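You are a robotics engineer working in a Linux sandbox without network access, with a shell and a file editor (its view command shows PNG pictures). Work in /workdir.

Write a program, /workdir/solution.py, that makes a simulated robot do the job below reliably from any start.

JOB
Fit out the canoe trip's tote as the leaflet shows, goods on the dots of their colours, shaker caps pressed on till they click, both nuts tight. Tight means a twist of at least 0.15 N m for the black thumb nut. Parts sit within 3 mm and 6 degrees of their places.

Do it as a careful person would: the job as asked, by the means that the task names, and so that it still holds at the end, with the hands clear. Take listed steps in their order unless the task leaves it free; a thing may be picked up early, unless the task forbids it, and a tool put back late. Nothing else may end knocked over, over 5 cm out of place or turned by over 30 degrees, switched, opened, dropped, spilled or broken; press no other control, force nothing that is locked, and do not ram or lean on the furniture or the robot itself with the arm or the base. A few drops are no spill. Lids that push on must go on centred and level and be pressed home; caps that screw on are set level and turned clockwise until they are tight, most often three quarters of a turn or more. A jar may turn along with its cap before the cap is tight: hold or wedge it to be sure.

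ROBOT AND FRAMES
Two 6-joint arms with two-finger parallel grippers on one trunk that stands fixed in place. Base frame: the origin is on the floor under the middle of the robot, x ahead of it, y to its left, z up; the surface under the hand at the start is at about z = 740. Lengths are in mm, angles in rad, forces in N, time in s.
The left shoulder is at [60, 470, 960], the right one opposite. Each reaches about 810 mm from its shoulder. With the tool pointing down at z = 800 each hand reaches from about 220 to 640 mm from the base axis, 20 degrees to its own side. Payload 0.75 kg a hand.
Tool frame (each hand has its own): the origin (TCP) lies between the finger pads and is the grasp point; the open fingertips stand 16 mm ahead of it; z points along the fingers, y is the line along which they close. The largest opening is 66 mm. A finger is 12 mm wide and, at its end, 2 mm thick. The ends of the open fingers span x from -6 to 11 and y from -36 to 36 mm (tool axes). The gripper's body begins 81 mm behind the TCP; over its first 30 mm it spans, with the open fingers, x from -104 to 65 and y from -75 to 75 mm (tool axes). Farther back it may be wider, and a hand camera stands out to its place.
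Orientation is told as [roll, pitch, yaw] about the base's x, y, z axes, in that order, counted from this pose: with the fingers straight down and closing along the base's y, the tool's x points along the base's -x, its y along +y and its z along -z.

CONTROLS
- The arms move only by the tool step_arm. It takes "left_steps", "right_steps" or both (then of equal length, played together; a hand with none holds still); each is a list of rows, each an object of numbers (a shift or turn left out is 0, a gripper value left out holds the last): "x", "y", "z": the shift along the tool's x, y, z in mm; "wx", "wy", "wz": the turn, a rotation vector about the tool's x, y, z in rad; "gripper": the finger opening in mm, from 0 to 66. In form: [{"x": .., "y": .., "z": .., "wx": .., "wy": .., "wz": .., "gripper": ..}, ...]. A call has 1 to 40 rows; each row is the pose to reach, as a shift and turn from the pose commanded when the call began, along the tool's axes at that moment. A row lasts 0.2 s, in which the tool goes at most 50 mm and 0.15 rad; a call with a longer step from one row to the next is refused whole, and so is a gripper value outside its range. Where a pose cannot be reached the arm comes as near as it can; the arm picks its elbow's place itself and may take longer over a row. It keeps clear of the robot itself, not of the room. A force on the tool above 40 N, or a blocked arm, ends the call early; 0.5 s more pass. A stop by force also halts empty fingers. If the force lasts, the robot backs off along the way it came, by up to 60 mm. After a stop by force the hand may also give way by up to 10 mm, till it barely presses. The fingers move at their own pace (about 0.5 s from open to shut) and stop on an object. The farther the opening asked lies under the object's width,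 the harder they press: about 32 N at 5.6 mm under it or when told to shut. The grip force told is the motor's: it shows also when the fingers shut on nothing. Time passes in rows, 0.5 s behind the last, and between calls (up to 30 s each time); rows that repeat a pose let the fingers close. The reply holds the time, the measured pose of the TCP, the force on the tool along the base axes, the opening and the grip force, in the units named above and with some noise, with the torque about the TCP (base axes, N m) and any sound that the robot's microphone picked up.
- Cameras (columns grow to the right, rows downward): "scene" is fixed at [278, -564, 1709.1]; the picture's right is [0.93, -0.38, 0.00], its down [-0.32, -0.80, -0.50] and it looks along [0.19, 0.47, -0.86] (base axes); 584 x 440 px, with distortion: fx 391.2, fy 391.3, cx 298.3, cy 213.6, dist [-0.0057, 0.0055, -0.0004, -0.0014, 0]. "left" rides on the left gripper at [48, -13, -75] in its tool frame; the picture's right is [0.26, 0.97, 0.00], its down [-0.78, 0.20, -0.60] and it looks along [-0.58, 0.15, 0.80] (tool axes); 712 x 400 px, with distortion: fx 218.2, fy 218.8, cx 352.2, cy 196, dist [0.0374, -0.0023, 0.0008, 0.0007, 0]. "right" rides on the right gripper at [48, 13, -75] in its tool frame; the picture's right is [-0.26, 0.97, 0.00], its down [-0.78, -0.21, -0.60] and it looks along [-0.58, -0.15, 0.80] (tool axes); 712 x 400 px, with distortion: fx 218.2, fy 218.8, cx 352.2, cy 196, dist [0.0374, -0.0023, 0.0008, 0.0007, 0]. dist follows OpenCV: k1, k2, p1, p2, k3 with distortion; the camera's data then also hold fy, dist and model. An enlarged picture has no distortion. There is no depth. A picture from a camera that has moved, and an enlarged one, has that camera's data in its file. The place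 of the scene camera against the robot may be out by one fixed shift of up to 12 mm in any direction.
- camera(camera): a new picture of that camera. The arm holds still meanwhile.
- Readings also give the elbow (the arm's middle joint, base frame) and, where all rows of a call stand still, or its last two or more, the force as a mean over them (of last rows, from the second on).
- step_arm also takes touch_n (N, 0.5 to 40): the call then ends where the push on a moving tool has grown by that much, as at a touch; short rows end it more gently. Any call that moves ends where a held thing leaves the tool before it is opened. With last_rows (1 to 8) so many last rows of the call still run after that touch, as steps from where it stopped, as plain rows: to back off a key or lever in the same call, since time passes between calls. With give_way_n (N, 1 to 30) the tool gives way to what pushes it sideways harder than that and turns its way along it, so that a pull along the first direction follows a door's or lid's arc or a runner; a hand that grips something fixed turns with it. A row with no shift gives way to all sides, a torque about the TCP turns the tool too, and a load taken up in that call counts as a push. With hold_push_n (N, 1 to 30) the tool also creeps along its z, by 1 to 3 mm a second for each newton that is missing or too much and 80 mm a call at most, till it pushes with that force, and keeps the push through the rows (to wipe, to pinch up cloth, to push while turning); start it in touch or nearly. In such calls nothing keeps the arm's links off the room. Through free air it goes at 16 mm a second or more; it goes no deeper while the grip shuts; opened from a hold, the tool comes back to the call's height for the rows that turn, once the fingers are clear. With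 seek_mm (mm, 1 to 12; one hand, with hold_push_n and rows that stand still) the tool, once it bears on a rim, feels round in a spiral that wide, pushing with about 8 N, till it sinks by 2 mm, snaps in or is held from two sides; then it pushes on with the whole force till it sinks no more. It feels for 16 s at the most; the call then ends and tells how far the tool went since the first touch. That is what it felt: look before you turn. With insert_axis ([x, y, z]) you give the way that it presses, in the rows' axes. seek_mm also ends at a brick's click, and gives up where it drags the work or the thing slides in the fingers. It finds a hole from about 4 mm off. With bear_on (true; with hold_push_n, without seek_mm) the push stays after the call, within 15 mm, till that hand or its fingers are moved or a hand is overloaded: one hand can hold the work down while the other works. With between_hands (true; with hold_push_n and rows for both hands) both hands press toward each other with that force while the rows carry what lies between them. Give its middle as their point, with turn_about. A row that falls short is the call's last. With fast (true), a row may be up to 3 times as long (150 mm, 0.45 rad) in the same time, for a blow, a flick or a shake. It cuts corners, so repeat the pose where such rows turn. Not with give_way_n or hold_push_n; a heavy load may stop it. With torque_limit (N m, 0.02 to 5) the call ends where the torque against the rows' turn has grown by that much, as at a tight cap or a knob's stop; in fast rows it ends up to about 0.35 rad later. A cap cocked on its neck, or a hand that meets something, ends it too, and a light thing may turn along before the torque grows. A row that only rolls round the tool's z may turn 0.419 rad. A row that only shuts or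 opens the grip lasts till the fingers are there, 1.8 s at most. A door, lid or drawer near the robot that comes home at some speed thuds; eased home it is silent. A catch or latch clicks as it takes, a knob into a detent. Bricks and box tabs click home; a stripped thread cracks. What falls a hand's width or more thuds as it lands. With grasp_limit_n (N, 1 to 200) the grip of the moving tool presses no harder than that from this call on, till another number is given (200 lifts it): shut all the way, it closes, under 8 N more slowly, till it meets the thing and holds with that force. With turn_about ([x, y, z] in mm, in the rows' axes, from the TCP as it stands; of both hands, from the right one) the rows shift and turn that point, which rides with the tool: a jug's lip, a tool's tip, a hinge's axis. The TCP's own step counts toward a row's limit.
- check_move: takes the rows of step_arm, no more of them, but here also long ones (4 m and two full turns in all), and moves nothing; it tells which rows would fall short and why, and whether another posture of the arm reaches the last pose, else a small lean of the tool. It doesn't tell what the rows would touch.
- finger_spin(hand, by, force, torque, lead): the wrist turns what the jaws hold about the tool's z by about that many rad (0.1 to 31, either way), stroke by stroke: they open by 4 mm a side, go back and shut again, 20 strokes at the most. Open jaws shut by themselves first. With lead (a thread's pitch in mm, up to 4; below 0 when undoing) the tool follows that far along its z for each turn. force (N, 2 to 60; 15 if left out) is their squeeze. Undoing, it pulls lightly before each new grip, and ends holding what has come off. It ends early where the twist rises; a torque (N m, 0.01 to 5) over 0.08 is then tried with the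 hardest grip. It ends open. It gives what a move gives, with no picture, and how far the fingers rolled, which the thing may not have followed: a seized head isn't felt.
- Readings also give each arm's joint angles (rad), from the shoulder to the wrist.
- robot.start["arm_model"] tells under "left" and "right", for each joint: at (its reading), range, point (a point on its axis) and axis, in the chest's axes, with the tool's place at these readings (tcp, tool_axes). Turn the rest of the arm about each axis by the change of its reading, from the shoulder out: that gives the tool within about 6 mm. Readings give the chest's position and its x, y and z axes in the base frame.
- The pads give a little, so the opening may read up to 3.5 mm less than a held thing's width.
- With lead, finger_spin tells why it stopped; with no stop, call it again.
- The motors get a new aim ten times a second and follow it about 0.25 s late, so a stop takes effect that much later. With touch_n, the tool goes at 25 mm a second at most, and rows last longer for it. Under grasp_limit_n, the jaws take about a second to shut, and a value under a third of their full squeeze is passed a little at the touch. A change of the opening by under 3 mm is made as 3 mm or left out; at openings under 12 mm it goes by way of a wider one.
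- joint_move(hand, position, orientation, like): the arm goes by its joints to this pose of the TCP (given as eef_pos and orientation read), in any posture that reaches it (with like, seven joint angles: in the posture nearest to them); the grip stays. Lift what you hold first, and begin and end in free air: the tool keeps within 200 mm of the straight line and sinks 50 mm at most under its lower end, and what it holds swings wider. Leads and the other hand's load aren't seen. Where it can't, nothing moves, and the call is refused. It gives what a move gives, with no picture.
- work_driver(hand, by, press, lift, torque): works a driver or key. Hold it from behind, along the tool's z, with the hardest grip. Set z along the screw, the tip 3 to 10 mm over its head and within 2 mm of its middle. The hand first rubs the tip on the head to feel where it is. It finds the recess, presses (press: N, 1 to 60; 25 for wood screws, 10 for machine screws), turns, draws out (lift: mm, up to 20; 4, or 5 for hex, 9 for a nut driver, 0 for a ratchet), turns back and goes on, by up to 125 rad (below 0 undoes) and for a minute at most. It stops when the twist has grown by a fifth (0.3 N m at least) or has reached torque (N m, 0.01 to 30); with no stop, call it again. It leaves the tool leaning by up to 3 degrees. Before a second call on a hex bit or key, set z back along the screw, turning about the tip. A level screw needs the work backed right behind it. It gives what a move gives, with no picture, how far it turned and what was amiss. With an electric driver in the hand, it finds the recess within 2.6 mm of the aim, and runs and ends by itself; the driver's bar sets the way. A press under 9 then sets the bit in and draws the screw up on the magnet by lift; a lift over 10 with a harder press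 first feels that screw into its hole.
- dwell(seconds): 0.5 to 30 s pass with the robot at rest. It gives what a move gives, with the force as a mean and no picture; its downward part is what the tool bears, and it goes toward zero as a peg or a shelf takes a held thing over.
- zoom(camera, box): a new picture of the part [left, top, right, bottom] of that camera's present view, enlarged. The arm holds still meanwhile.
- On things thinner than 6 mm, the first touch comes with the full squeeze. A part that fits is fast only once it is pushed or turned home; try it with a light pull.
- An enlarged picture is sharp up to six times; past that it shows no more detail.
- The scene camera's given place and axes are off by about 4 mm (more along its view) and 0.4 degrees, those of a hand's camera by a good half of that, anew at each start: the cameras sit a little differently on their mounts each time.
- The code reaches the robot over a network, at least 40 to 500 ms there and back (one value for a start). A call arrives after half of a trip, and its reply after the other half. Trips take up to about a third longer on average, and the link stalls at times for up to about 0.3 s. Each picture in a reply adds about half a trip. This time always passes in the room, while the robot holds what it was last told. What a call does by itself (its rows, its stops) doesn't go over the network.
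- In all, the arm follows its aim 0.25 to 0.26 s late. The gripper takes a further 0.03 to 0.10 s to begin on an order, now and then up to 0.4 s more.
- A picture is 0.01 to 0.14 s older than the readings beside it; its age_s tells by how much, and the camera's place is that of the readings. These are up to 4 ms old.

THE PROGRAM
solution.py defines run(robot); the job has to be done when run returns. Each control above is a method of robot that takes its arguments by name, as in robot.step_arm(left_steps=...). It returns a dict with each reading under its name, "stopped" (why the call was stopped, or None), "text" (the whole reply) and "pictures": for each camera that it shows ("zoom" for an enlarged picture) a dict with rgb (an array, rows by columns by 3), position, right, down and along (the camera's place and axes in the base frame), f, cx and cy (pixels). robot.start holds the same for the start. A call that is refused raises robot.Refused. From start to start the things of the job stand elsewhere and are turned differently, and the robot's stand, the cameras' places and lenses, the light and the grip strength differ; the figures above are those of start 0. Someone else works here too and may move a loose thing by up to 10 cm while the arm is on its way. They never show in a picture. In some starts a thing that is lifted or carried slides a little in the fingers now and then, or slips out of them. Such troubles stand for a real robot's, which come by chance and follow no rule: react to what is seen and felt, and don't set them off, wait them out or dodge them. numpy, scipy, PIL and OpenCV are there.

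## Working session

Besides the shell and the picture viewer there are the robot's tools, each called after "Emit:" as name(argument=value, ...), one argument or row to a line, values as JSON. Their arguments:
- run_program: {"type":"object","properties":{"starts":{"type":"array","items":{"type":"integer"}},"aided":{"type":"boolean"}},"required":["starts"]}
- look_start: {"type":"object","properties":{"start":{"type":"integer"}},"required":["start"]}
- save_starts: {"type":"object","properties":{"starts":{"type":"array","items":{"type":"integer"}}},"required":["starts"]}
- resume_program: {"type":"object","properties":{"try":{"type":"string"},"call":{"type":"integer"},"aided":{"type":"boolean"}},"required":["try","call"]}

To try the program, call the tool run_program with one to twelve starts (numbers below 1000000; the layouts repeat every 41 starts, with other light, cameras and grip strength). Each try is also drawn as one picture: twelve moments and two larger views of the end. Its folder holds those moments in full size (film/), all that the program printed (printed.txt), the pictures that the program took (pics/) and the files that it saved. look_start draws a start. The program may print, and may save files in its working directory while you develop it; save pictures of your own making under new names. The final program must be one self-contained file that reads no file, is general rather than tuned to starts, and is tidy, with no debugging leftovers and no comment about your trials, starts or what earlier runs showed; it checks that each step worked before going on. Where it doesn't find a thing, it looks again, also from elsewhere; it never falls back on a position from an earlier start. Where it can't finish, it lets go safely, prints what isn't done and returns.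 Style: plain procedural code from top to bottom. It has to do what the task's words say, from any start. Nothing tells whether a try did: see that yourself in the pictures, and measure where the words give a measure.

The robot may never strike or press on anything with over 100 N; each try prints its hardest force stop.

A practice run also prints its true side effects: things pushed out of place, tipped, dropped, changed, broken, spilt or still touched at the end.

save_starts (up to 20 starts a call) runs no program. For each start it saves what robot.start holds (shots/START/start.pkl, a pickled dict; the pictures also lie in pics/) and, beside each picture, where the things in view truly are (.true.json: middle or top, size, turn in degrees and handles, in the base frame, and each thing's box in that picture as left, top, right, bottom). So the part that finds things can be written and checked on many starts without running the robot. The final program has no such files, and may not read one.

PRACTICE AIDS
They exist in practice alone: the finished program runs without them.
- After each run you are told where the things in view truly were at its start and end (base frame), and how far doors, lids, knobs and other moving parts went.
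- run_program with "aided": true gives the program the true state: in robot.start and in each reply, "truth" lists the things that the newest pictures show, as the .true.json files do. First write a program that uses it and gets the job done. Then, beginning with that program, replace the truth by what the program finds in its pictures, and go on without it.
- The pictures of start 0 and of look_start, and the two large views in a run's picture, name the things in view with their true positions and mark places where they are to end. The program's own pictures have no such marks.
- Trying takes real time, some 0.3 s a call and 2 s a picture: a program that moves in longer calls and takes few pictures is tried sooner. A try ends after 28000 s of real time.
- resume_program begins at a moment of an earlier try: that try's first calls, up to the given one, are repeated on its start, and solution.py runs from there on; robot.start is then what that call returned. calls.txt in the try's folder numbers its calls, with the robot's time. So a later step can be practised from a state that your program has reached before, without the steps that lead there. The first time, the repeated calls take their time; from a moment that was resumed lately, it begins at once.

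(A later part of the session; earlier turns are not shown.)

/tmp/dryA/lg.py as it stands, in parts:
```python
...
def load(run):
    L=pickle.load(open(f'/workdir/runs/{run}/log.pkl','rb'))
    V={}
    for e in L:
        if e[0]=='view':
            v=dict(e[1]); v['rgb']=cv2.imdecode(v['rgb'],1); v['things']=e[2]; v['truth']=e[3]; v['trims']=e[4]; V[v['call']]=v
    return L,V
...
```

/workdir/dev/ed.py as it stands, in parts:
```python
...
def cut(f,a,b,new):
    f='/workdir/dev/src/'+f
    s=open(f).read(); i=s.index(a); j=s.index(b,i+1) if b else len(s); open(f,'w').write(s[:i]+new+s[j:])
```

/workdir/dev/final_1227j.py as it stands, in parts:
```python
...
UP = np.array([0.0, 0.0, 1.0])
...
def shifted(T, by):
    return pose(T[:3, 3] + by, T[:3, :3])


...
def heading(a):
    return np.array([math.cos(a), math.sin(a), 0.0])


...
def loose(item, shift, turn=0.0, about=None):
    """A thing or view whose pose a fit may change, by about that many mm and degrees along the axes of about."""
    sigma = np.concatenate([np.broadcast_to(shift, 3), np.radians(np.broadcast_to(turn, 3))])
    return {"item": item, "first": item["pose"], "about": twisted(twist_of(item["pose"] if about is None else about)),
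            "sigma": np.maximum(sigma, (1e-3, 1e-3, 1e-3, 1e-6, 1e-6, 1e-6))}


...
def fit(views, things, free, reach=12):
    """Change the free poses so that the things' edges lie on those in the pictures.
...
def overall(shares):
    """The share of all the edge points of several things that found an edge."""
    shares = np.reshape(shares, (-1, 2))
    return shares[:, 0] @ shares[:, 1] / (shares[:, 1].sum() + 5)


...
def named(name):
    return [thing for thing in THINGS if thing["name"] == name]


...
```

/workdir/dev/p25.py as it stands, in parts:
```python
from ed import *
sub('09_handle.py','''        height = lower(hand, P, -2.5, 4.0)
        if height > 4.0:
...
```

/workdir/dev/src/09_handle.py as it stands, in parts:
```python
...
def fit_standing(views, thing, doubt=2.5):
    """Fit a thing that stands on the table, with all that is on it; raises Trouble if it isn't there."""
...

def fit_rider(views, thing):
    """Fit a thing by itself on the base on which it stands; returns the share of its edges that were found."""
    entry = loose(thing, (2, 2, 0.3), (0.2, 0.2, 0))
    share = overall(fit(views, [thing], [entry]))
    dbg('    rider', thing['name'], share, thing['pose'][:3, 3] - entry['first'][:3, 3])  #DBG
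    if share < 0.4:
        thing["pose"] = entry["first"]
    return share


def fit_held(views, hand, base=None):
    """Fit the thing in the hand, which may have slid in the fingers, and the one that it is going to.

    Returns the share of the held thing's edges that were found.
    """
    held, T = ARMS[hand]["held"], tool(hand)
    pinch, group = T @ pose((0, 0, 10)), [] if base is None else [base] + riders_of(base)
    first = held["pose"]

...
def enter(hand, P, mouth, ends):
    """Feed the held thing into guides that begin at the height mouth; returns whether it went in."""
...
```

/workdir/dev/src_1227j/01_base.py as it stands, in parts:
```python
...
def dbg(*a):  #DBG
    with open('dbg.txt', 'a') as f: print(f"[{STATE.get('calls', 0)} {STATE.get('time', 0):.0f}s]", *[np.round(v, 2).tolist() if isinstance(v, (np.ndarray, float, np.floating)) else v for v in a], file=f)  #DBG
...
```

```bash
cd /workdir/dev; cat > off.py <<'E'
import sys,numpy as np
# per line: start, tote x y yaw, 3 short dividers x y, then salt pepper cinnamon chili oil syrup soap tin x y
D=np.array([(c*66,r*66) for r in (-.5,.5) for c in (-1.5,-.5,.5,1.5)])
for l in sys.stdin:
    v=[float(x) for x in l.split()]; s,t,yaw,d,g=int(v[0]),np.array(v[1:3]),v[3],np.reshape(v[4:10],(3,2)),np.reshape(v[10:],(8,2))
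    mid=(2*t+d.sum(0))/5; res=[]
    for a in np.radians(yaw+np.array([-.5,0,.5])):
        R=np.array([[np.cos(a),-np.sin(a)],[np.sin(a),np.cos(a)]]); res.append(np.linalg.norm(g-mid-D@R.T,axis=1))
    print(s,np.round(res[1],1),'max',round(np.nanmax(res[1]),1),'worst over yaw rounding',round(np.nanmax(res),1))
E
python3 off.py <<'E'
324 401 25 -91 400 -40 401 25 402 91 370 125 369 58 368 -7 366 -73 435 123 435 59 434 -8 433 -74
325 403 31 -101 391 -34 403 31 415 96 388 134 377 71 364 5 352 -60 452 121 441 59 429 -6 416 -71
326 341 34 104 357 -30 341 34 325 97 397 -53 381 9 366 74 348 138 333 -70 318 -7 301 58 285 122
327 327 73 -90 328 7 328 73 328 139 295 171 293 106 294 40 296 -26 361 172 361 107 361 41 361 -26
328 353 35 -89 354 -31 353 35 352 101 318 131 318 67 320 1 323 -65 384 133 385 69 387 3 388 -64
329 387 29 78 373 -35 387 29 401 94 400 -74 413 -9 427 54 441 119 335 -60 350 5 363 69 376 133
330 320 70 90 320 4 320 70 321 136 353 -29 354 38 353 103 352 169 287 -28 288 38 286 103 288 169
331 391 26 86 386 -39 390 26 395 92 416 -76 422 -9 426 57 429 122 352 -70 355 -4 360 62 364 127
332 429 54 -91 427 -12 429 54 430 120 399 154 396 88 394 21 393 -43 464 152 462 86 461 21 459 -46
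333 305 69 -90 304 3 305 69 305 135 272 168 271 102 271 36 271 -30 337 167 337 102 338 37 337 -30
334 404 55 91 405 -11 404 55 404 121 437 -43 438 21 435 87 437 153 372 -44 372 22 371 88 371 154
335 408 76 -87 411 10 408 76 405 142 370 173 373 107 376 41 379 -25 436 177 441 111 442 45 445 -21
E
python3 - <<'E'
import glob,cv2,numpy as np
ims=[]
for s in range(324,336):
    f=sorted(glob.glob(f'/workdir/runs/072_start{s}/film/*'))
    if s==324: print([x.split('/')[-1] for x in f])
    p=sorted(glob.glob(f'/workdir/runs/072_start{s}/pics/*.png'),key=lambda x:int(x.split('/')[-1].split('_')[0]))
    im=cv2.resize(cv2.imread(p[-1]),(356,200)); cv2.putText(im,str(s),(5,18),0,0.6,(0,255,255),2); ims.append(im)
cv2.imwrite('/workdir/pics/a.png',np.vstack([np.hstack(ims[i:i+4]) for i in (0,4,8)]))
E
cat q67.py | head -30
```

```text
324 [0.4 0.9 0.6 0.3 0.9 1.4 0.7 0.8] max 1.4 worst over yaw rounding 1.7
325 [1.6 1.3 0.3 0.3 2.4 2.  1.7 1.6] max 2.4 worst over yaw rounding 3.1
326 [1.3 0.8 1.  1.1 0.3 1.3 0.2 0.1] max 1.3 worst over yaw rounding 2.0
327 [1.1 1.6 0.6 1.4 0.4 1.1 1.1 0.4] max 1.6 worst over yaw rounding 2.3
328 [2.4 1.5 0.7 1.3 1.6 0.6 0.6 0.7] max 2.4 worst over yaw rounding 2.9
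329 [1.4 1.1 1.1 1.2 1.2 2.5 1.6 0.7] max 2.5 worst over yaw rounding 2.5
330 [0.2 1.3 0.2 1.2 1.  1.3 1.2 0.8] max 1.3 worst over yaw rounding 2.1
331 [1.3 0.8 0.3 1.6 1.3 0.6 0.6 0.6] max 1.6 worst over yaw rounding 2.3
332 [1.5 0.6 1.4 1.8 0.6 0.6 0.6 1.2] max 1.8 worst over yaw rounding 2.6
333 [0.2 0.8 0.8 0.8 1.3 0.8 1.  0.8] max 1.3 worst over yaw rounding 1.8
334 [2.  1.6 2.3 2.2 1.1 0.6 0.7 1.6] max 2.3 worst over yaw rounding 3.0
335 [0.2 0.4 0.8 1.3 0.5 1.8 0.7 1.1] max 1.8 worst over yaw rounding 2.1
['00_0s.png', '01_57s.png', '02_128s.png', '03_231s.png', '04_359s.png', '05_561s.png', '06_862s.png', '07_1061s.png', '08_1306s.png', '09_1606s.png', '10_2079s.png', '11_2451s.png']
"""crops around a base-frame point from a run's saved pictures: q67.py run x y z R first last"""
import sys,json,glob,numpy as np,cv2
run=sys.argv[1]; p=np.array(list(map(float,sys.argv[2:5]))); R=float(sys.argv[5]); a,b=int(sys.argv[6]),int(sys.argv[7]); ims=[]
for f in sorted(glob.glob(f'/workdir/runs/{run}/pics/*_zoom.json'),key=lambda f:int(f.split('/')[-1].split('_')[0])):
    c=int(f.split('/')[-1].split('_')[0])
    if not a<=c<=b: continue
    j=json.load(open(f)); d=p-j['position']; z=d@j['along']
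    if z<50: continue
    u,v=j['cx']+j['f']*(d@j['right'])/z,j['cy']+j['f']*(d@j['down'])/z
    im=cv2.imread(f[:-5]+'.png')
    if not(20<u<im.shape[1]-20 and 20<v<im.shape[0]-20): continue
    r=R*j['f']/z; M=np.array([[150/r,0,150-u*150/r],[0,150/r,150-v*150/r]])
    im=cv2.warpAffine((np.sqrt(im/255.)*255).astype(np.uint8),M,(300,300),flags=cv2.INTER_CUBIC); cv2.putText(im,str(c),(5,20),0,0.6,(0,255,255),2); ims.append(im)
ims=ims[:8]; print(len(ims)); ims+=[np.zeros((300,300,3),np.uint8)]*(-len(ims)%4)
cv2.imwrite('/workdir/pics/a.png',np.vstack([np.hstack(ims[i:i+4]) for i in range(0,len(ims),4)]))
```

View /workdir/pics/a.png

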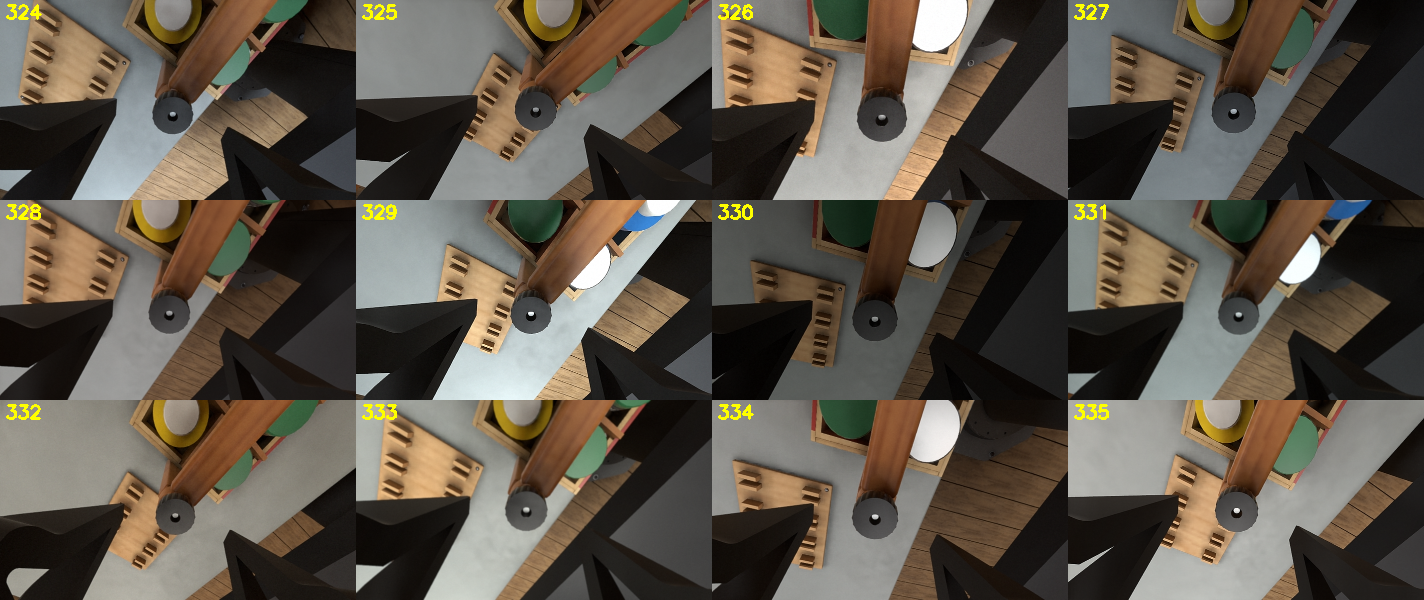

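```bash
cd /workdir/dev; for s in 332 333 325; do python3 - $s <<'E'
import sys,re
L=[l.split() for l in open(f'/workdir/runs/072_start{sys.argv[1]}/calls.txt')]
s=''.join('z' if l[3]=='zoom' else 's' for l in L if len(l)>3 and l[0].isdigit())
print(sys.argv[1],[(m.start(),m.end(),L[m.start()][1]) for m in re.finditer(r'(s{1,2}z{1,6}){7,}',s) if m.group().count('z')>20])
E
done; head -3 ../runs/072_start332/calls.txt; grep -h -B8 "doesn't go down" ../runs/06*/dbg.txt | grep -vE "fit |KEEP" | cut -c1-160 | head -44
```

```text
332 [(45, 90, '89.2'), (357, 402, '699.8'), (715, 760, '1447.4'), (874, 919, '1739.1')]
333 [(47, 92, '113.7'), (378, 425, '898.2'), (476, 521, '1142.2'), (667, 712, '1572.5')]
325 [(47, 92, '113.9'), (359, 404, '818.4')]
1 2.9 s step_arm
2 5.8 s step_arm
3 8.4 s step_arm
[553 1142s] plan salt shaker right 1.29 30.0 False [378.04, 130.97, 749.04]
[557 1151s]     settle right 1 0.71 [-0.58]
[558 1153s]   gripped salt shaker 46.3 [0.5, -0.2, 0.94, 0.07, 0.15, -0.39]
[561 1162s]     held salt shaker [0.5, 361.0] 0.77 slid [0.04, 0.09, 0.63, -0.17, 1.02, 0.1] base [0.75, -0.69, -0.27, 0.09, -0.09, 0.07]
[561 1162s]     held salt shaker [0.73, 356.0] 0.77 slid [2.07, 0.11, 3.89, 0.01, -0.17, -0.01] base [-0.01, 0.0, -0.27, 0.1, -0.08, 0.0]
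[577 1200s]     settle right 14 1.21 [2.9]
[578 1201s]     lower -2.5 [4.03, 0.05, 5.82, 0.27, -0.88, 0.12] [0.2, 2.8, 10.2]
[578 1201s] TROUBLE the salt shaker doesn't go down ['carry_out', 'put_good', 'stand']
--
[485 957s] plan chili shaker right 0.52 6.0 False [329.24, -67.43, 749.73]
[490 973s]     settle right 1 0.9 [0.13]
[491 975s]   gripped chili shaker 46.3 [0.05, -1.17, 0.73, 0.32, -0.11, 0.07]
[494 984s]     held chili shaker [0.71, 336.0] 0.87 slid [-0.03, -0.11, 0.39, 0.12, -0.26, -0.01] base [-0.35, 0.13, -0.59, -0.06, -0.03, -0.05]
[510 1017s]     settle right 14 2.09 [3.12]
[511 1018s]     lower -2.5 [-0.39, 2.61, 5.7, 0.75, 0.11, 0.01] [-2.6, -6.0, 27.7]
[511 1018s] TROUBLE the chili shaker doesn't go down ['carry_out', 'put_good', 'stand']
--
[492 962s]     held cap [0.83, 168.0] 0.76 slid [-1.51, -0.14, -0.13, -0.04, -0.35, 0.01] base [0.13, 0.4, 0.22, -0.02, -0.11, 0.06]
[492 962s]     rider pepper shaker 0.68 [0.14, -0.36, 0.05]
[495 967s]     settle right 2 0.55 [0.57]
[496 969s]     lower -1 [2.7, -1.21, 4.75, -0.27, -0.58, 0.07] [1.3, 2.2, 8.6]
[497 971s]   !! right ['heard: snap']
[497 971s]     press 14 [-0.65, -1.38, -1.68] [-1.0, -2.5, 17.0]
[512 1003s]     settle right 14 2.35 [2.35]
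[513 1004s]     lower -2.5 [4.38, -2.88, 5.75, -0.27, -0.92, -0.27] [0.7, 1.5, 15.7]
[513 1004s] TROUBLE the pepper shaker doesn't go down ['carry_out', 'put_cap', 'stand']
--
[565 1161s]   !! right ['heard: snap']
[565 1161s]     press 18 [-1.62, -0.38, -2.0] [4.4, 8.7, 20.0]
[575 1184s]     settle right 9 0.92 [-1.6]
[576 1185s]     lower -2.5 [-1.46, 0.42, 0.64, 0.01, 0.5, -0.15] [1.1, 3.4, 0.3]
[578 1190s]     settle right 2 0.52 [-0.37]
[579 1191s]     lower -2.5 [-1.4, -0.43, 1.36, -0.25, 0.62, -0.29] [1.2, 2.3, -0.6]
[580 1193s]     settle right 1 0.27 [0.1]
[581 1195s]     lower -2.5 [-4.05, -1.2, 6.85, -0.34, 1.03, -0.25] [-0.1, -0.5, 0.0]
[581 1195s] TROUBLE the salt shaker doesn't go down ['carry_out', 'put_cap', 'stand']
```

```bash
cd /workdir/dev; cat > p26.py <<'E'
from ed import *
cut('09_handle.py','def fit_rider(','def fit_held(','''def fit_rider(views, thing):
    """Fit a thing by itself on the base on which it stands; returns the share of its edges that were found.

    Where it doesn't show at its place, it is looked for a little to each side.
    """
    first, tries = thing["pose"], []
    for shift in [0 * UP] + [5 * heading(turn) for turn in np.radians(range(0, 360, 60))]:
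        thing["pose"] = shifted(first, shift)
        tries.append((overall(fit(views, [thing], [loose(thing, (2, 2, 0.3), (0.2, 0.2, 0))])), thing["pose"]))
        if tries[0][0] >= 0.4:
            break
    share, best = max([tries[0]] + [entry for entry in tries if entry[0] > 0.52], key=lambda entry: entry[0])
    dbg('    rider', thing['name'], share, best[:3, 3] - first[:3, 3], len(tries))  #DBG
    thing["pose"] = best if share >= 0.4 else first
    return share


''')
E
python3 p26.py; ./build.sh ulib.py; cat > q85.py <<'E'
from lg import *
import glob,re
def trial(run,c,name,shift=None):
    L,V=load(run); v=V[c]; enter(v); t=named(name)[0]
    if shift is not None: t['pose']=shifted(t['pose'],shift)
    fit_standing([v],named('tote')[0]); fit_rider([v],t)
trial('071_start315',507,'pepper shaker'); trial('071_start315',509,'pepper shaker')
trial('071_start315',573,'pepper shaker'); trial('071_start315',573,'pepper shaker',np.array([6,-4,0.]))
E
python3 q85.py 2>&1 | tail -12; grep -h " rider " ../runs/0{68,71}*/dbg.txt | awk '{for(i=4;i<=NF;i++) if($i ~ /^0\.[0-9]+$/){print substr($i,1,3);break}}' | sort | uniq -c
```

```text
2890 ../solution.py
    fit tote 0.69 1909 moved [-0.19, 0.31, -0.07, 0.1, -0.0, -0.0]
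    rider pepper shaker 0.83 [-3.75, -8.81, 0.29] 7
    fit tote 0.7 1803 moved [0.09, -0.21, -0.37, 0.09, 0.01, -0.21]
    rider pepper shaker 0.78 [-3.27, -9.09, 0.13] 7
    fit tote 0.77 2019 moved [0.09, 0.1, -0.23, 0.1, 0.08, -0.03]
    rider pepper shaker 0.78 [0.15, -0.34, 0.16] 1
    fit tote 0.7 2030 moved [0.09, 0.07, -0.21, 0.09, 0.07, -0.05]
    rider pepper shaker 0.78 [-5.81, 3.61, 0.16] 7
     14 0.0
      2 0.2
      2 0.4
     37 0.5
    130 0.6
    276 0.7
    247 0.8
     13 0.9
```

```bash
cd /workdir/dev; grep -h " rider " ../runs/0{68,71}*/dbg.txt | grep -E " 0\.0[0-9]* \[" | head -14 | cut -c1-100; cp -r src src_1227k
```

```text
[557 1146s]     rider salt shaker 0.0 [0.0, 0.0, 0.0]
[690 1391s]     rider pepper shaker 0.0 [0.0, 0.0, 0.0]
[514 1141s]     rider cinnamon shaker 0.0 [0.0, 0.0, 0.0]
[439 848s]     rider pepper shaker 0.0 [-1.38, 0.38, -0.0]
[514 998s]     rider salt shaker 0.0 [0.0, 0.0, 0.0]
[520 1095s]     rider salt shaker 0.0 [0.0, 0.0, 0.0]
[1065 1736s]     rider pepper shaker 0.0 [0.0, 0.0, 0.0]
[525 1030s]     rider salt shaker 0.0 [0.0, 0.0, 0.0]
[541 1098s]     rider salt shaker 0.0 [0.0, 0.0, 0.0]
[452 885s]     rider pepper shaker 0.0 [0.0, 0.0, 0.0]
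[630 1232s]     rider salt shaker 0.0 [0.0, 0.0, 0.0]
[738 1454s]     rider syrup flask 0.0 [0.0, 0.0, 0.0]
[659 1346s]     rider salt shaker 0.0 [0.0, 0.0, 0.0]
[692 1412s]     rider chili shaker 0.0 [0.0, 0.0, 0.0]
```

Emit:
run_program(
  starts=[336,337,338,339,340,341,342,343,344,345,346,347],
)

```text
start 336: the program ran to its end; ended at 2024 s after 1071 calls; force stops 0; side effects: none; picture: runs/073_start336/film.png
truly, at the start (base frame, mm): plywood tote middle [457.0, 26.0, 828.0], turned -92.0 degrees; long divider middle [470.0, 220.0, 778.0], turned 0.0 degrees; short divider middle [470.0, 260.0, 778.0], turned 0.0 degrees; short divider middle [470.0, 300.0, 778.0], turned 0.0 degrees; short divider middle [470.0, 340.0, 778.0], turned 0.0 degrees; salt shaker middle [426.0, -207.0, 782.0], turned -80.0 degrees; pepper shaker middle [550.0, -229.0, 782.0], turned 67.0 degrees; cinnamon shaker middle [573.0, -386.0, 782.0], turned -35.0 degrees; chili shaker middle [588.0, -29.0, 782.0], turned 128.0 degrees; oil flask middle [409.0, -473.0, 797.0], turned -11.0 degrees; syrup flask middle [585.0, -510.0, 797.0], turned 144.0 degrees; soap flask middle [650.0, -167.0, 797.0], turned -51.0 degrees; match tin middle [685.0, -312.0, 787.0], turned -93.0 degrees; carrying bar middle [329.0, -21.0, 748.0], turned -89.0 degrees; shaker cap middle [339.0, -225.0, 747.0], turned -98.0 degrees; shaker cap middle [350.0, -328.0, 747.0], turned -79.0 degrees
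truly, at the end (base frame, mm): plywood tote middle [353.0, 32.0, 828.0], turned -90.0 degrees; long divider middle [353.0, 33.0, 779.0], turned -90.0 degrees; short divider middle [353.0, -34.0, 779.0], turned 0.0 degrees; short divider middle [353.0, 32.0, 779.0], turned 0.0 degrees; short divider middle [353.0, 98.0, 779.0], turned 0.0 degrees; salt shaker middle [320.0, 134.0, 791.0], turned -48.0 degrees; pepper shaker middle [320.0, 66.0, 791.0], turned 98.0 degrees; cinnamon shaker middle [319.0, -1.0, 791.0], turned 14.0 degrees; chili shaker middle [321.0, -66.0, 791.0], turned 119.0 degrees; oil flask middle [386.0, 132.0, 806.0], turned 118.0 degrees; syrup flask middle [386.0, 66.0, 806.0], turned -155.0 degrees; soap flask middle [386.0, 0.0, 806.0], turned -32.0 degrees; match tin middle [386.0, -67.0, 796.0], turned -172.0 degrees; carrying bar middle [503.0, 428.0, 748.0], turned -30.0 degrees; shaker cap middle [320.0, 66.0, 831.0], turned -78.0 degrees; shaker cap middle [319.0, -1.0, 831.0], turned -48.0 degrees
Mishap: the cap doesn't snap onto the salt shaker.
Mishap: the cap doesn't snap onto the salt shaker.
Mishap: the cap doesn't snap onto the salt shaker.
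Mishap: the cap isn't where it was.
Mishap: the cap doesn't snap onto the salt shaker.
Mishap: the cap doesn't snap onto the salt shaker.
Mishap: the cap doesn't snap onto the salt shaker.
Stopped: a step keeps failing. Not done: the salt shaker's cap, the chili shaker's cap, the check of the goods, the bar, starting the right nut, starting the left nut, tightening the right nut, tightening the left nut.

start 337: the program ran to its end; ended at 2106 s after 1067 calls; force stops 0; side effects: none; picture: runs/073_start337/film.png
truly, at the start (base frame, mm): plywood tote middle [482.0, -27.0, 828.0], turned 82.0 degrees; long divider middle [470.0, 170.0, 778.0], turned 0.0 degrees; short divider middle [470.0, 210.0, 778.0], turned 0.0 degrees; short divider middle [470.0, 250.0, 778.0], turned 0.0 degrees; short divider middle [470.0, 290.0, 778.0], turned 0.0 degrees; salt shaker middle [635.0, -212.0, 782.0], turned -39.0 degrees; pepper shaker middle [548.0, -239.0, 782.0], turned -81.0 degrees; cinnamon shaker middle [475.0, -258.0, 782.0], turned -96.0 degrees; chili shaker middle [315.0, -432.0, 782.0], turned -90.0 degrees; oil flask middle [728.0, -378.0, 797.0], turned -118.0 degrees; syrup flask middle [677.0, -493.0, 797.0], turned 5.0 degrees; soap flask middle [371.0, -542.0, 797.0], turned 138.0 degrees; match tin middle [601.0, -402.0, 787.0], turned -73.0 degrees; carrying bar middle [332.0, -52.0, 748.0], turned -88.0 degrees; shaker cap middle [396.0, -281.0, 747.0], turned -63.0 degrees; shaker cap middle [506.0, -354.0, 747.0], turned 148.0 degrees
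truly, at the end (base frame, mm): plywood tote middle [362.0, -41.0, 828.0], turned 88.0 degrees; long divider middle [362.0, -41.0, 779.0], turned -92.0 degrees; short divider middle [359.0, -107.0, 779.0], turned -2.0 degrees; short divider middle [362.0, -41.0, 779.0], turned -2.0 degrees; short divider middle [365.0, 25.0, 779.0], turned -2.0 degrees; salt shaker middle [392.0, -141.0, 791.0], turned -162.0 degrees; pepper shaker middle [393.0, -74.0, 791.0], turned -23.0 degrees; cinnamon shaker middle [396.0, -9.0, 791.0], turned -39.0 degrees; chili shaker middle [399.0, 57.0, 791.0], turned -72.0 degrees; oil flask middle [325.0, -137.0, 806.0], turned 100.0 degrees; syrup flask middle [329.0, -72.0, 806.0], turned 63.0 degrees; soap flask middle [331.0, -6.0, 806.0], turned -155.0 degrees; match tin middle [333.0, 60.0, 796.0], turned -14.0 degrees; carrying bar middle [361.0, -41.0, 898.0], turned -92.0 degrees; shaker cap middle [393.0, -74.0, 831.0], turned -45.0 degrees; shaker cap middle [396.0, -9.0, 831.0], turned -174.0 degrees
Mishap: the right hand was stopped on its way up.
Mishap: the oil flask doesn't go down.

start 338: the program ran to its end; ended at 2198 s after 1193 calls; force stops 0; side effects: none; picture: runs/073_start338/film.png
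truly, at the start (base frame, mm): plywood tote middle [407.0, 44.0, 828.0], turned 93.0 degrees; long divider middle [420.0, 270.0, 778.0], turned 0.0 degrees; short divider middle [420.0, 310.0, 778.0], turned 0.0 degrees; short divider middle [420.0, 350.0, 778.0], turned 0.0 degrees; short divider middle [420.0, 390.0, 778.0], turned 0.0 degrees; salt shaker middle [468.0, -201.0, 782.0], turned -69.0 degrees; pepper shaker middle [547.0, 131.0, 782.0], turned -178.0 degrees; cinnamon shaker middle [332.0, -448.0, 782.0], turned 145.0 degrees; chili shaker middle [255.0, -427.0, 782.0], turned 101.0 degrees; oil flask middle [267.0, -327.0, 797.0], turned -137.0 degrees; syrup flask middle [556.0, -126.0, 797.0], turned -16.0 degrees; soap flask middle [546.0, -438.0, 797.0], turned 75.0 degrees; match tin middle [478.0, -360.0, 787.0], turned 129.0 degrees; carrying bar middle [269.0, 37.0, 748.0], turned -89.0 degrees; shaker cap middle [357.0, -162.0, 747.0], turned -109.0 degrees; shaker cap middle [265.0, -202.0, 747.0], turned -174.0 degrees
truly, at the end (base frame, mm): plywood tote middle [366.0, 75.0, 828.0], turned 67.0 degrees; long divider middle [366.0, 75.0, 779.0], turned -113.0 degrees; short divider middle [341.0, 14.0, 779.0], turned -23.0 degrees; short divider middle [367.0, 75.0, 779.0], turned -23.0 degrees; short divider middle [392.0, 136.0, 779.0], turned -23.0 degrees; salt shaker middle [359.0, -29.0, 791.0], turned -62.0 degrees; pepper shaker middle [384.0, 32.0, 791.0], turned 160.0 degrees; cinnamon shaker middle [411.0, 93.0, 791.0], turned 151.0 degrees; chili shaker middle [435.0, 153.0, 791.0], turned -82.0 degrees; oil flask middle [298.0, -4.0, 806.0], turned -110.0 degrees; syrup flask middle [324.0, 57.0, 806.0], turned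 11.0 degrees; soap flask middle [350.0, 120.0, 806.0], turned 132.0 degrees; match tin middle [375.0, 178.0, 796.0], turned 176.0 degrees; carrying bar middle [477.0, 449.0, 748.0], turned 0.0 degrees; shaker cap middle [384.0, 32.0, 831.0], turned -93.0 degrees; shaker cap middle [532.0, 147.0, 747.0], turned 124.0 degrees
Mishap: the cap doesn't snap onto the cinnamon shaker.
Mishap: the right hand can't reach along its line.
Mishap: the cap doesn't snap onto the cinnamon shaker.
Mishap: the right hand can't reach along its line.
Mishap: the cap doesn't snap onto the cinnamon shaker.
Mishap: the cap doesn't snap onto the cinnamon shaker.
Mishap: the cap doesn't snap onto the cinnamon shaker.
Stopped: a step keeps failing. Not done: the cinnamon shaker's cap, the salt shaker's cap, the chili shaker's cap, the check of the goods, the bar, starting the right nut, starting the left nut, tightening the right nut, tightening the left nut.

start 339: the program ran to its end; ended at 2003 s after 921 calls; force stops 0; side effects: none; picture: runs/073_start339/film.png
truly, at the start (base frame, mm): plywood tote middle [428.0, 26.0, 828.0], turned -86.0 degrees; long divider middle [420.0, 220.0, 778.0], turned 0.0 degrees; short divider middle [420.0, 260.0, 778.0], turned 0.0 degrees; short divider middle [420.0, 300.0, 778.0], turned 0.0 degrees; short divider middle [420.0, 340.0, 778.0], turned 0.0 degrees; salt shaker middle [347.0, -289.0, 782.0], turned 38.0 degrees; pepper shaker middle [615.0, -249.0, 782.0], turned -7.0 degrees; cinnamon shaker middle [354.0, -525.0, 782.0], turned 12.0 degrees; chili shaker middle [449.0, -406.0, 782.0], turned 99.0 degrees; oil flask middle [460.0, -487.0, 797.0], turned 124.0 degrees; syrup flask middle [537.0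, -222.0, 797.0], turned -89.0 degrees; soap flask middle [535.0, -290.0, 797.0], turned 92.0 degrees; match tin middle [576.0, -92.0, 787.0], turned -164.0 degrees; carrying bar middle [250.0, 17.0, 748.0], turned -90.0 degrees; shaker cap middle [431.0, -322.0, 747.0], turned -116.0 degrees; shaker cap middle [448.0, -229.0, 747.0], turned 174.0 degrees
truly, at the end (base frame, mm): plywood tote middle [406.0, 17.0, 828.0], turned -112.0 degrees; long divider middle [406.0, 16.0, 779.0], turned -112.0 degrees; short divider middle [381.0, -44.0, 779.0], turned -22.0 degrees; short divider middle [406.0, 17.0, 779.0], turned -22.0 degrees; short divider middle [431.0, 77.0, 779.0], turned -22.0 degrees; salt shaker middle [413.0, 120.0, 791.0], turned 96.0 degrees; pepper shaker middle [386.0, 59.0, 791.0], turned 20.0 degrees; cinnamon shaker middle [363.0, -2.0, 791.0], turned 69.0 degrees; chili shaker middle [337.0, -63.0, 791.0], turned 96.0 degrees; oil flask middle [473.0, 95.0, 806.0], turned 121.0 degrees; syrup flask middle [449.0, 34.0, 806.0], turned -82.0 degrees; soap flask middle [424.0, -26.0, 806.0], turned 119.0 degrees; match tin middle [399.0, -86.0, 796.0], turned 102.0 degrees; carrying bar middle [406.0, 17.0, 898.0], turned -112.0 degrees; shaker cap middle [413.0, 120.0, 831.0], turned -20.0 degrees; shaker cap middle [386.0, 59.0, 831.0], turned -159.0 degrees

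start 340: the program ran to its end; ended at 3202 s after 1617 calls; force stops 1, the hardest at 42 N; side effects: none; picture: runs/073_start340/film.png
truly, at the start (base frame, mm): plywood tote middle [469.0, 68.0, 828.0], turned -87.0 degrees; long divider middle [470.0, 270.0, 778.0], turned 0.0 degrees; short divider middle [470.0, 310.0, 778.0], turned 0.0 degrees; short divider middle [470.0, 350.0, 778.0], turned 0.0 degrees; short divider middle [470.0, 390.0, 778.0], turned 0.0 degrees; salt shaker middle [697.0, -292.0, 782.0], turned 139.0 degrees; pepper shaker middle [502.0, -137.0, 782.0], turned -18.0 degrees; cinnamon shaker middle [527.0, -345.0, 782.0], turned 1.0 degrees; chili shaker middle [430.0, -216.0, 782.0], turned -42.0 degrees; oil flask middle [640.0, -405.0, 797.0], turned -147.0 degrees; syrup flask middle [621.0, -91.0, 797.0], turned 72.0 degrees; soap flask middle [612.0, -181.0, 797.0], turned 87.0 degrees; match tin middle [602.0, 29.0, 787.0], turned -30.0 degrees; carrying bar middle [334.0, 13.0, 748.0], turned -85.0 degrees; shaker cap middle [353.0, -206.0, 747.0], turned -79.0 degrees; shaker cap middle [424.0, -332.0, 747.0], turned -65.0 degrees
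truly, at the end (base frame, mm): plywood tote middle [372.0, 47.0, 828.0], turned -90.0 degrees; long divider middle [372.0, 47.0, 779.0], turned -90.0 degrees; short divider middle [372.0, -19.0, 779.0], turned 0.0 degrees; short divider middle [372.0, 47.0, 779.0], turned 0.0 degrees; short divider middle [372.0, 113.0, 779.0], turned 0.0 degrees; salt shaker middle [339.0, 147.0, 791.0], turned 165.0 degrees; pepper shaker middle [338.0, 79.0, 791.0], turned 0.0 degrees; cinnamon shaker middle [339.0, 14.0, 791.0], turned 40.0 degrees; chili shaker middle [340.0, -52.0, 791.0], turned -63.0 degrees; oil flask middle [406.0, 146.0, 806.0], turned 39.0 degrees; syrup flask middle [406.0, 80.0, 806.0], turned 112.0 degrees; soap flask middle [406.0, 14.0, 806.0], turned 153.0 degrees; match tin middle [406.0, -52.0, 796.0], turned -40.0 degrees; carrying bar middle [373.0, 46.0, 898.0], turned -90.0 degrees; shaker cap middle [338.0, 79.0, 831.0], turned -59.0 degrees; shaker cap middle [339.0, 147.0, 831.0], turned 134.0 degrees
Mishap: the left hand was stopped on its way.
Mishap: the right hand was stopped on its way.
Mishap: the right hand was stopped on its way.
Mishap: the cap doesn't snap onto the salt shaker.
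Mishap: the cap doesn't snap onto the salt shaker.
Mishap: the cap doesn't snap onto the salt shaker.
Mishap: the cap doesn't snap onto the salt shaker.
Mishap: the left hand met something.

start 341: the program ran to its end; ended at 2319 s after 996 calls; force stops 0; side effects: none; picture: runs/073_start341/film.png
truly, at the start (base frame, mm): plywood tote middle [514.0, 54.0, 828.0], turned 86.0 degrees; long divider middle [420.0, 270.0, 778.0], turned 0.0 degrees; short divider middle [420.0, 310.0, 778.0], turned 0.0 degrees; short divider middle [420.0, 350.0, 778.0], turned 0.0 degrees; short divider middle [420.0, 390.0, 778.0], turned 0.0 degrees; salt shaker middle [353.0, -35.0, 782.0], turned -69.0 degrees; pepper shaker middle [692.0, -351.0, 782.0], turned -2.0 degrees; cinnamon shaker middle [396.0, -484.0, 782.0], turned -24.0 degrees; chili shaker middle [346.0, 104.0, 782.0], turned -86.0 degrees; oil flask middle [316.0, -307.0, 797.0], turned -25.0 degrees; syrup flask middle [599.0, -185.0, 797.0], turned -92.0 degrees; soap flask middle [531.0, -263.0, 797.0], turned -82.0 degrees; match tin middle [428.0, -259.0, 787.0], turned -25.0 degrees; carrying bar middle [259.0, 85.0, 748.0], turned -93.0 degrees; shaker cap middle [511.0, -160.0, 747.0], turned 127.0 degrees; shaker cap middle [426.0, -164.0, 747.0], turned -36.0 degrees
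truly, at the end (base frame, mm): plywood tote middle [399.0, 68.0, 828.0], turned 67.0 degrees; long divider middle [399.0, 69.0, 779.0], turned -113.0 degrees; short divider middle [373.0, 8.0, 779.0], turned -23.0 degrees; short divider middle [399.0, 69.0, 779.0], turned -23.0 degrees; short divider middle [425.0, 129.0, 779.0], turned -23.0 degrees; salt shaker middle [390.0, -35.0, 791.0], turned -132.0 degrees; pepper shaker middle [415.0, 26.0, 791.0], turned 74.0 degrees; cinnamon shaker middle [442.0, 87.0, 791.0], turned 12.0 degrees; chili shaker middle [469.0, 147.0, 791.0], turned -79.0 degrees; oil flask middle [330.0, -10.0, 806.0], turned 2.0 degrees; syrup flask middle [356.0, 52.0, 806.0], turned -55.0 degrees; soap flask middle [383.0, 113.0, 806.0], turned -46.0 degrees; match tin middle [408.0, 172.0, 796.0], turned 12.0 degrees; carrying bar middle [399.0, 68.0, 898.0], turned -113.0 degrees; shaker cap middle [442.0, 87.0, 831.0], turned 154.0 degrees; shaker cap middle [415.0, 26.0, 831.0], turned -20.0 degrees

start 342: the program ran to its end; ended at 2406 s after 974 calls; force stops 0; side effects: none; picture: runs/073_start342/film.png
truly, at the start (base frame, mm): plywood tote middle [506.0, 55.0, 828.0], turned -90.0 degrees; long divider middle [520.0, 270.0, 778.0], turned 0.0 degrees; short divider middle [520.0, 310.0, 778.0], turned 0.0 degrees; short divider middle [520.0, 350.0, 778.0], turned 0.0 degrees; short divider middle [520.0, 390.0, 778.0], turned 0.0 degrees; salt shaker middle [799.0, -288.0, 782.0], turned 66.0 degrees; pepper shaker middle [599.0, -338.0, 782.0], turned 174.0 degrees; cinnamon shaker middle [507.0, -154.0, 782.0], turned -173.0 degrees; chili shaker middle [373.0, -371.0, 782.0], turned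 103.0 degrees; oil flask middle [554.0, -433.0, 797.0], turned -92.0 degrees; syrup flask middle [520.0, -269.0, 797.0], turned -10.0 degrees; soap flask middle [600.0, -235.0, 797.0], turned -52.0 degrees; match tin middle [632.0, -104.0, 787.0], turned 36.0 degrees; carrying bar middle [363.0, 38.0, 748.0], turned -88.0 degrees; shaker cap middle [402.0, -234.0, 747.0], turned 111.0 degrees; shaker cap middle [465.0, -444.0, 747.0], turned 61.0 degrees
truly, at the end (base frame, mm): plywood tote middle [404.0, 83.0, 828.0], turned -90.0 degrees; long divider middle [404.0, 84.0, 779.0], turned -90.0 degrees; short divider middle [403.0, 17.0, 779.0], turned 0.0 degrees; short divider middle [404.0, 83.0, 779.0], turned 0.0 degrees; short divider middle [404.0, 149.0, 779.0], turned 0.0 degrees; salt shaker middle [370.0, 183.0, 791.0], turned -157.0 degrees; pepper shaker middle [372.0, 118.0, 791.0], turned -155.0 degrees; cinnamon shaker middle [370.0, 50.0, 791.0], turned -151.0 degrees; chili shaker middle [369.0, -15.0, 791.0], turned 95.0 degrees; oil flask middle [438.0, 181.0, 806.0], turned 89.0 degrees; syrup flask middle [437.0, 117.0, 806.0], turned 31.0 degrees; soap flask middle [436.0, 50.0, 806.0], turned -22.0 degrees; match tin middle [435.0, -15.0, 796.0], turned 36.0 degrees; carrying bar middle [404.0, 83.0, 898.0], turned -91.0 degrees; shaker cap middle [372.0, 118.0, 831.0], turned 112.0 degrees; shaker cap middle [370.0, 183.0, 831.0], turned 131.0 degrees

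start 343: the program ran to its end; ended at 2326 s after 1027 calls; force stops 0; side effects: none; picture: runs/073_start343/film.png
truly, at the start (base frame, mm): plywood tote middle [401.0, 50.0, 828.0], turned -91.0 degrees; long divider middle [420.0, 270.0, 778.0], turned 0.0 degrees; short divider middle [420.0, 310.0, 778.0], turned 0.0 degrees; short divider middle [420.0, 350.0, 778.0], turned 0.0 degrees; short divider middle [420.0, 390.0, 778.0], turned 0.0 degrees; salt shaker middle [383.0, -222.0, 782.0], turned -180.0 degrees; pepper shaker middle [555.0, -1.0, 782.0], turned 124.0 degrees; cinnamon shaker middle [636.0, -448.0, 782.0], turned -158.0 degrees; chili shaker middle [357.0, -298.0, 782.0], turned -142.0 degrees; oil flask middle [619.0, -254.0, 797.0], turned 154.0 degrees; syrup flask middle [628.0, -132.0, 797.0], turned -61.0 degrees; soap flask middle [542.0, -363.0, 797.0], turned -85.0 degrees; match tin middle [544.0, -287.0, 787.0], turned -98.0 degrees; carrying bar middle [280.0, 84.0, 748.0], turned -93.0 degrees; shaker cap middle [443.0, -478.0, 747.0], turned 133.0 degrees; shaker cap middle [524.0, -192.0, 747.0], turned -156.0 degrees
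truly, at the end (base frame, mm): plywood tote middle [401.0, 50.0, 828.0], turned -91.0 degrees; long divider middle [401.0, 50.0, 779.0], turned 89.0 degrees; short divider middle [400.0, -16.0, 779.0], turned -1.0 degrees; short divider middle [401.0, 50.0, 779.0], turned -1.0 degrees; short divider middle [403.0, 116.0, 779.0], turned -1.0 degrees; salt shaker middle [370.0, 149.0, 791.0], turned 179.0 degrees; pepper shaker middle [368.0, 83.0, 791.0], turned 113.0 degrees; cinnamon shaker middle [368.0, 17.0, 791.0], turned -110.0 degrees; chili shaker middle [367.0, -48.0, 791.0], turned -162.0 degrees; oil flask middle [436.0, 148.0, 806.0], turned -167.0 degrees; syrup flask middle [435.0, 81.0, 806.0], turned -33.0 degrees; soap flask middle [434.0, 17.0, 806.0], turned -56.0 degrees; match tin middle [433.0, -49.0, 796.0], turned -49.0 degrees; carrying bar middle [402.0, 50.0, 898.0], turned -91.0 degrees; shaker cap middle [370.0, 149.0, 831.0], turned -99.0 degrees; shaker cap middle [368.0, 83.0, 831.0], turned -127.0 degrees
Mishap: the nut isn't where it was.

start 344: the program ran to its end; ended at 2074 s after 1023 calls; force stops 0; side effects: none; picture: runs/073_start344/film.png
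truly, at the start (base frame, mm): plywood tote middle [496.0, 66.0, 828.0], turned 91.0 degrees; long divider middle [420.0, 270.0, 778.0], turned 0.0 degrees; short divider middle [420.0, 310.0, 778.0], turned 0.0 degrees; short divider middle [420.0, 350.0, 778.0], turned 0.0 degrees; short divider middle [420.0, 390.0, 778.0], turned 0.0 degrees; salt shaker middle [383.0, -248.0, 782.0], turned -172.0 degrees; pepper shaker middle [629.0, -428.0, 782.0], turned -26.0 degrees; cinnamon shaker middle [706.0, -302.0, 782.0], turned -104.0 degrees; chili shaker middle [544.0, -161.0, 782.0], turned -99.0 degrees; oil flask middle [408.0, -334.0, 797.0], turned -77.0 degrees; syrup flask middle [541.0, -245.0, 797.0], turned -129.0 degrees; soap flask middle [522.0, -334.0, 797.0], turned -94.0 degrees; match tin middle [695.0, -226.0, 787.0], turned -10.0 degrees; carrying bar middle [313.0, 16.0, 748.0], turned 92.0 degrees; shaker cap middle [282.0, -251.0, 747.0], turned -110.0 degrees; shaker cap middle [276.0, -341.0, 747.0], turned -133.0 degrees
truly, at the end (base frame, mm): plywood tote middle [324.0, 72.0, 828.0], turned 91.0 degrees; long divider middle [324.0, 73.0, 779.0], turned -89.0 degrees; short divider middle [325.0, 7.0, 779.0], turned 1.0 degrees; short divider middle [324.0, 72.0, 779.0], turned 1.0 degrees; short divider middle [324.0, 138.0, 779.0], turned 1.0 degrees; salt shaker middle [359.0, -26.0, 791.0], turned -162.0 degrees; pepper shaker middle [357.0, 39.0, 791.0], turned 24.0 degrees; cinnamon shaker middle [360.0, 111.0, 791.0], turned -29.0 degrees; chili shaker middle [357.0, 171.0, 791.0], turned -117.0 degrees; oil flask middle [292.0, -26.0, 806.0], turned -26.0 degrees; syrup flask middle [292.0, 39.0, 806.0], turned -88.0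 degrees; soap flask middle [291.0, 105.0, 806.0], turned -43.0 degrees; match tin middle [289.0, 170.0, 796.0], turned 50.0 degrees; carrying bar middle [403.0, 525.0, 748.0], turned 180.0 degrees; shaker cap middle [357.0, 39.0, 831.0], turned -100.0 degrees; shaker cap middle [355.0, 111.0, 840.0], turned -30.0 degrees
Mishap: the right hand can't reach along its line.
Mishap: the cap doesn't show in the fingers.
Mishap: the cap doesn't snap onto the cinnamon shaker.
Mishap: the cap doesn't snap onto the cinnamon shaker.
Mishap: the cap doesn't show in the fingers.
Mishap: the cap isn't in the fingers.
Mishap: the cap isn't in the fingers.
Mishap: the cap isn't in the fingers.
Mishap: the cap isn't in the fingers.
Stopped: a step keeps failing. Not done: the cinnamon shaker's cap, the salt shaker's cap, the chili shaker's cap, the check of the goods, the bar, starting the right nut, starting the left nut, tightening the right nut, tightening the left nut.

start 345: the program ran to its end; ended at 2172 s after 943 calls; force stops 0; side effects: none; picture: runs/073_start345/film.png
truly, at the start (base frame, mm): plywood tote middle [412.0, 44.0, 828.0], turned -88.0 degrees; long divider middle [420.0, 270.0, 778.0], turned 0.0 degrees; short divider middle [420.0, 310.0, 778.0], turned 0.0 degrees; short divider middle [420.0, 350.0, 778.0], turned 0.0 degrees; short divider middle [420.0, 390.0, 778.0], turned 0.0 degrees; salt shaker middle [342.0, -260.0, 782.0], turned 19.0 degrees; pepper shaker middle [506.0, -460.0, 782.0], turned 111.0 degrees; cinnamon shaker middle [485.0, -234.0, 782.0], turned -156.0 degrees; chili shaker middle [367.0, -156.0, 782.0], turned -101.0 degrees; oil flask middle [693.0, -343.0, 797.0], turned -66.0 degrees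; syrup flask middle [548.0, 112.0, 797.0], turned -150.0 degrees; soap flask middle [431.0, -320.0, 797.0], turned -36.0 degrees; match tin middle [670.0, -210.0, 787.0], turned 131.0 degrees; carrying bar middle [270.0, -9.0, 748.0], turned -85.0 degrees; shaker cap middle [566.0, -156.0, 747.0], turned -140.0 degrees; shaker cap middle [270.0, -279.0, 747.0], turned -96.0 degrees
truly, at the end (base frame, mm): plywood tote middle [413.0, 44.0, 828.0], turned -88.0 degrees; long divider middle [413.0, 44.0, 779.0], turned 92.0 degrees; short divider middle [415.0, -23.0, 779.0], turned 2.0 degrees; short divider middle [413.0, 44.0, 779.0], turned 2.0 degrees; short divider middle [411.0, 109.0, 779.0], turned 2.0 degrees; salt shaker middle [375.0, 140.0, 791.0], turned 71.0 degrees; pepper shaker middle [379.0, 75.0, 791.0], turned 164.0 degrees; cinnamon shaker middle [382.0, 9.0, 791.0], turned -139.0 degrees; chili shaker middle [384.0, -56.0, 791.0], turned -149.0 degrees; oil flask middle [442.0, 143.0, 806.0], turned -6.0 degrees; syrup flask middle [445.0, 78.0, 806.0], turned -158.0 degrees; soap flask middle [447.0, 13.0, 806.0], turned -3.0 degrees; match tin middle [449.0, -55.0, 796.0], turned 103.0 degrees; carrying bar middle [413.0, 44.0, 898.0], turned -88.0 degrees; shaker cap middle [382.0, 9.0, 831.0], turned -119.0 degrees; shaker cap middle [379.0, 75.0, 831.0], turned -124.0 degrees

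start 346: the program ran to its end; ended at 1930 s after 926 calls; force stops 0; side effects: none; picture: runs/073_start346/film.png
truly, at the start (base frame, mm): plywood tote middle [418.0, 8.0, 828.0], turned -88.0 degrees; long divider middle [420.0, 220.0, 778.0], turned 0.0 degrees; short divider middle [420.0, 260.0, 778.0], turned 0.0 degrees; short divider middle [420.0, 300.0, 778.0], turned 0.0 degrees; short divider middle [420.0, 340.0, 778.0], turned 0.0 degrees; salt shaker middle [446.0, -375.0, 782.0], turned -86.0 degrees; pepper shaker middle [350.0, -376.0, 782.0], turned -22.0 degrees; cinnamon shaker middle [366.0, -276.0, 782.0], turned -82.0 degrees; chili shaker middle [587.0, -81.0, 782.0], turned -95.0 degrees; oil flask middle [569.0, -490.0, 797.0], turned -97.0 degrees; syrup flask middle [582.0, 20.0, 797.0], turned -79.0 degrees; soap flask middle [661.0, -305.0, 797.0], turned 86.0 degrees; match tin middle [539.0, -326.0, 787.0], turned -78.0 degrees; carrying bar middle [255.0, -7.0, 748.0], turned -87.0 degrees; shaker cap middle [487.0, -448.0, 747.0], turned -32.0 degrees; shaker cap middle [385.0, -199.0, 747.0], turned 17.0 degrees
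truly, at the end (base frame, mm): plywood tote middle [403.0, 31.0, 828.0], turned -91.0 degrees; long divider middle [404.0, 31.0, 779.0], turned 89.0 degrees; short divider middle [403.0, -35.0, 779.0], turned -1.0 degrees; short divider middle [404.0, 31.0, 779.0], turned -1.0 degrees; short divider middle [405.0, 97.0, 779.0], turned -1.0 degrees; salt shaker middle [371.0, 129.0, 791.0], turned -17.0 degrees; pepper shaker middle [371.0, 66.0, 791.0], turned 17.0 degrees; cinnamon shaker middle [370.0, -1.0, 791.0], turned -63.0 degrees; chili shaker middle [369.0, -68.0, 791.0], turned -176.0 degrees; oil flask middle [437.0, 129.0, 806.0], turned -38.0 degrees; syrup flask middle [437.0, 63.0, 806.0], turned -79.0 degrees; soap flask middle [436.0, -2.0, 806.0], turned 116.0 degrees; match tin middle [435.0, -69.0, 796.0], turned -28.0 degrees; carrying bar middle [404.0, 31.0, 898.0], turned -91.0 degrees; shaker cap middle [369.0, -68.0, 831.0], turned 37.0 degrees; shaker cap middle [371.0, 66.0, 831.0], turned 36.0 degrees

start 347: the program ran to its end; ended at 2033 s after 884 calls; force stops 0; side effects: none; picture: runs/073_start347/film.png
truly, at the start (base frame, mm): plywood tote middle [425.0, 72.0, 828.0], turned -79.0 degrees; long divider middle [420.0, 270.0, 778.0], turned 0.0 degrees; short divider middle [420.0, 310.0, 778.0], turned 0.0 degrees; short divider middle [420.0, 350.0, 778.0], turned 0.0 degrees; short divider middle [420.0, 390.0, 778.0], turned 0.0 degrees; salt shaker middle [479.0, -346.0, 782.0], turned 71.0 degrees; pepper shaker middle [629.0, 66.0, 782.0], turned 98.0 degrees; cinnamon shaker middle [430.0, -237.0, 782.0], turned -67.0 degrees; chili shaker middle [473.0, -151.0, 782.0], turned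 118.0 degrees; oil flask middle [324.0, -434.0, 797.0], turned -108.0 degrees; syrup flask middle [334.0, -243.0, 797.0], turned 70.0 degrees; soap flask middle [543.0, -269.0, 797.0], turned 167.0 degrees; match tin middle [599.0, -34.0, 787.0], turned -116.0 degrees; carrying bar middle [255.0, 69.0, 748.0], turned -88.0 degrees; shaker cap middle [349.0, -158.0, 747.0], turned 127.0 degrees; shaker cap middle [604.0, -155.0, 747.0], turned 102.0 degrees
truly, at the end (base frame, mm): plywood tote middle [401.0, 71.0, 828.0], turned -102.0 degrees; long divider middle [401.0, 71.0, 779.0], turned -102.0 degrees; short divider middle [387.0, 6.0, 779.0], turned -12.0 degrees; short divider middle [401.0, 70.0, 779.0], turned -12.0 degrees; short divider middle [414.0, 135.0, 779.0], turned -12.0 degrees; salt shaker middle [389.0, 173.0, 791.0], turned -151.0 degrees; pepper shaker middle [376.0, 110.0, 791.0], turned 156.0 degrees; cinnamon shaker middle [361.0, 46.0, 791.0], turned -49.0 degrees; chili shaker middle [349.0, -20.0, 791.0], turned 86.0 degrees; oil flask middle [453.0, 160.0, 806.0], turned 70.0 degrees; soap flask middle [427.0, 33.0, 806.0], turned -165.0 degrees; match tin middle [413.0, -33.0, 796.0], turned -19.0 degrees; carrying bar middle [401.0, 70.0, 898.0], turned -102.0 degrees; shaker cap middle [376.0, 110.0, 831.0], turned 135.0 degrees; shaker cap middle [389.0, 173.0, 831.0], turned 150.0 degrees; shaker cap middle [361.0, 46.0, 831.0], turned 5.0 degrees
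```

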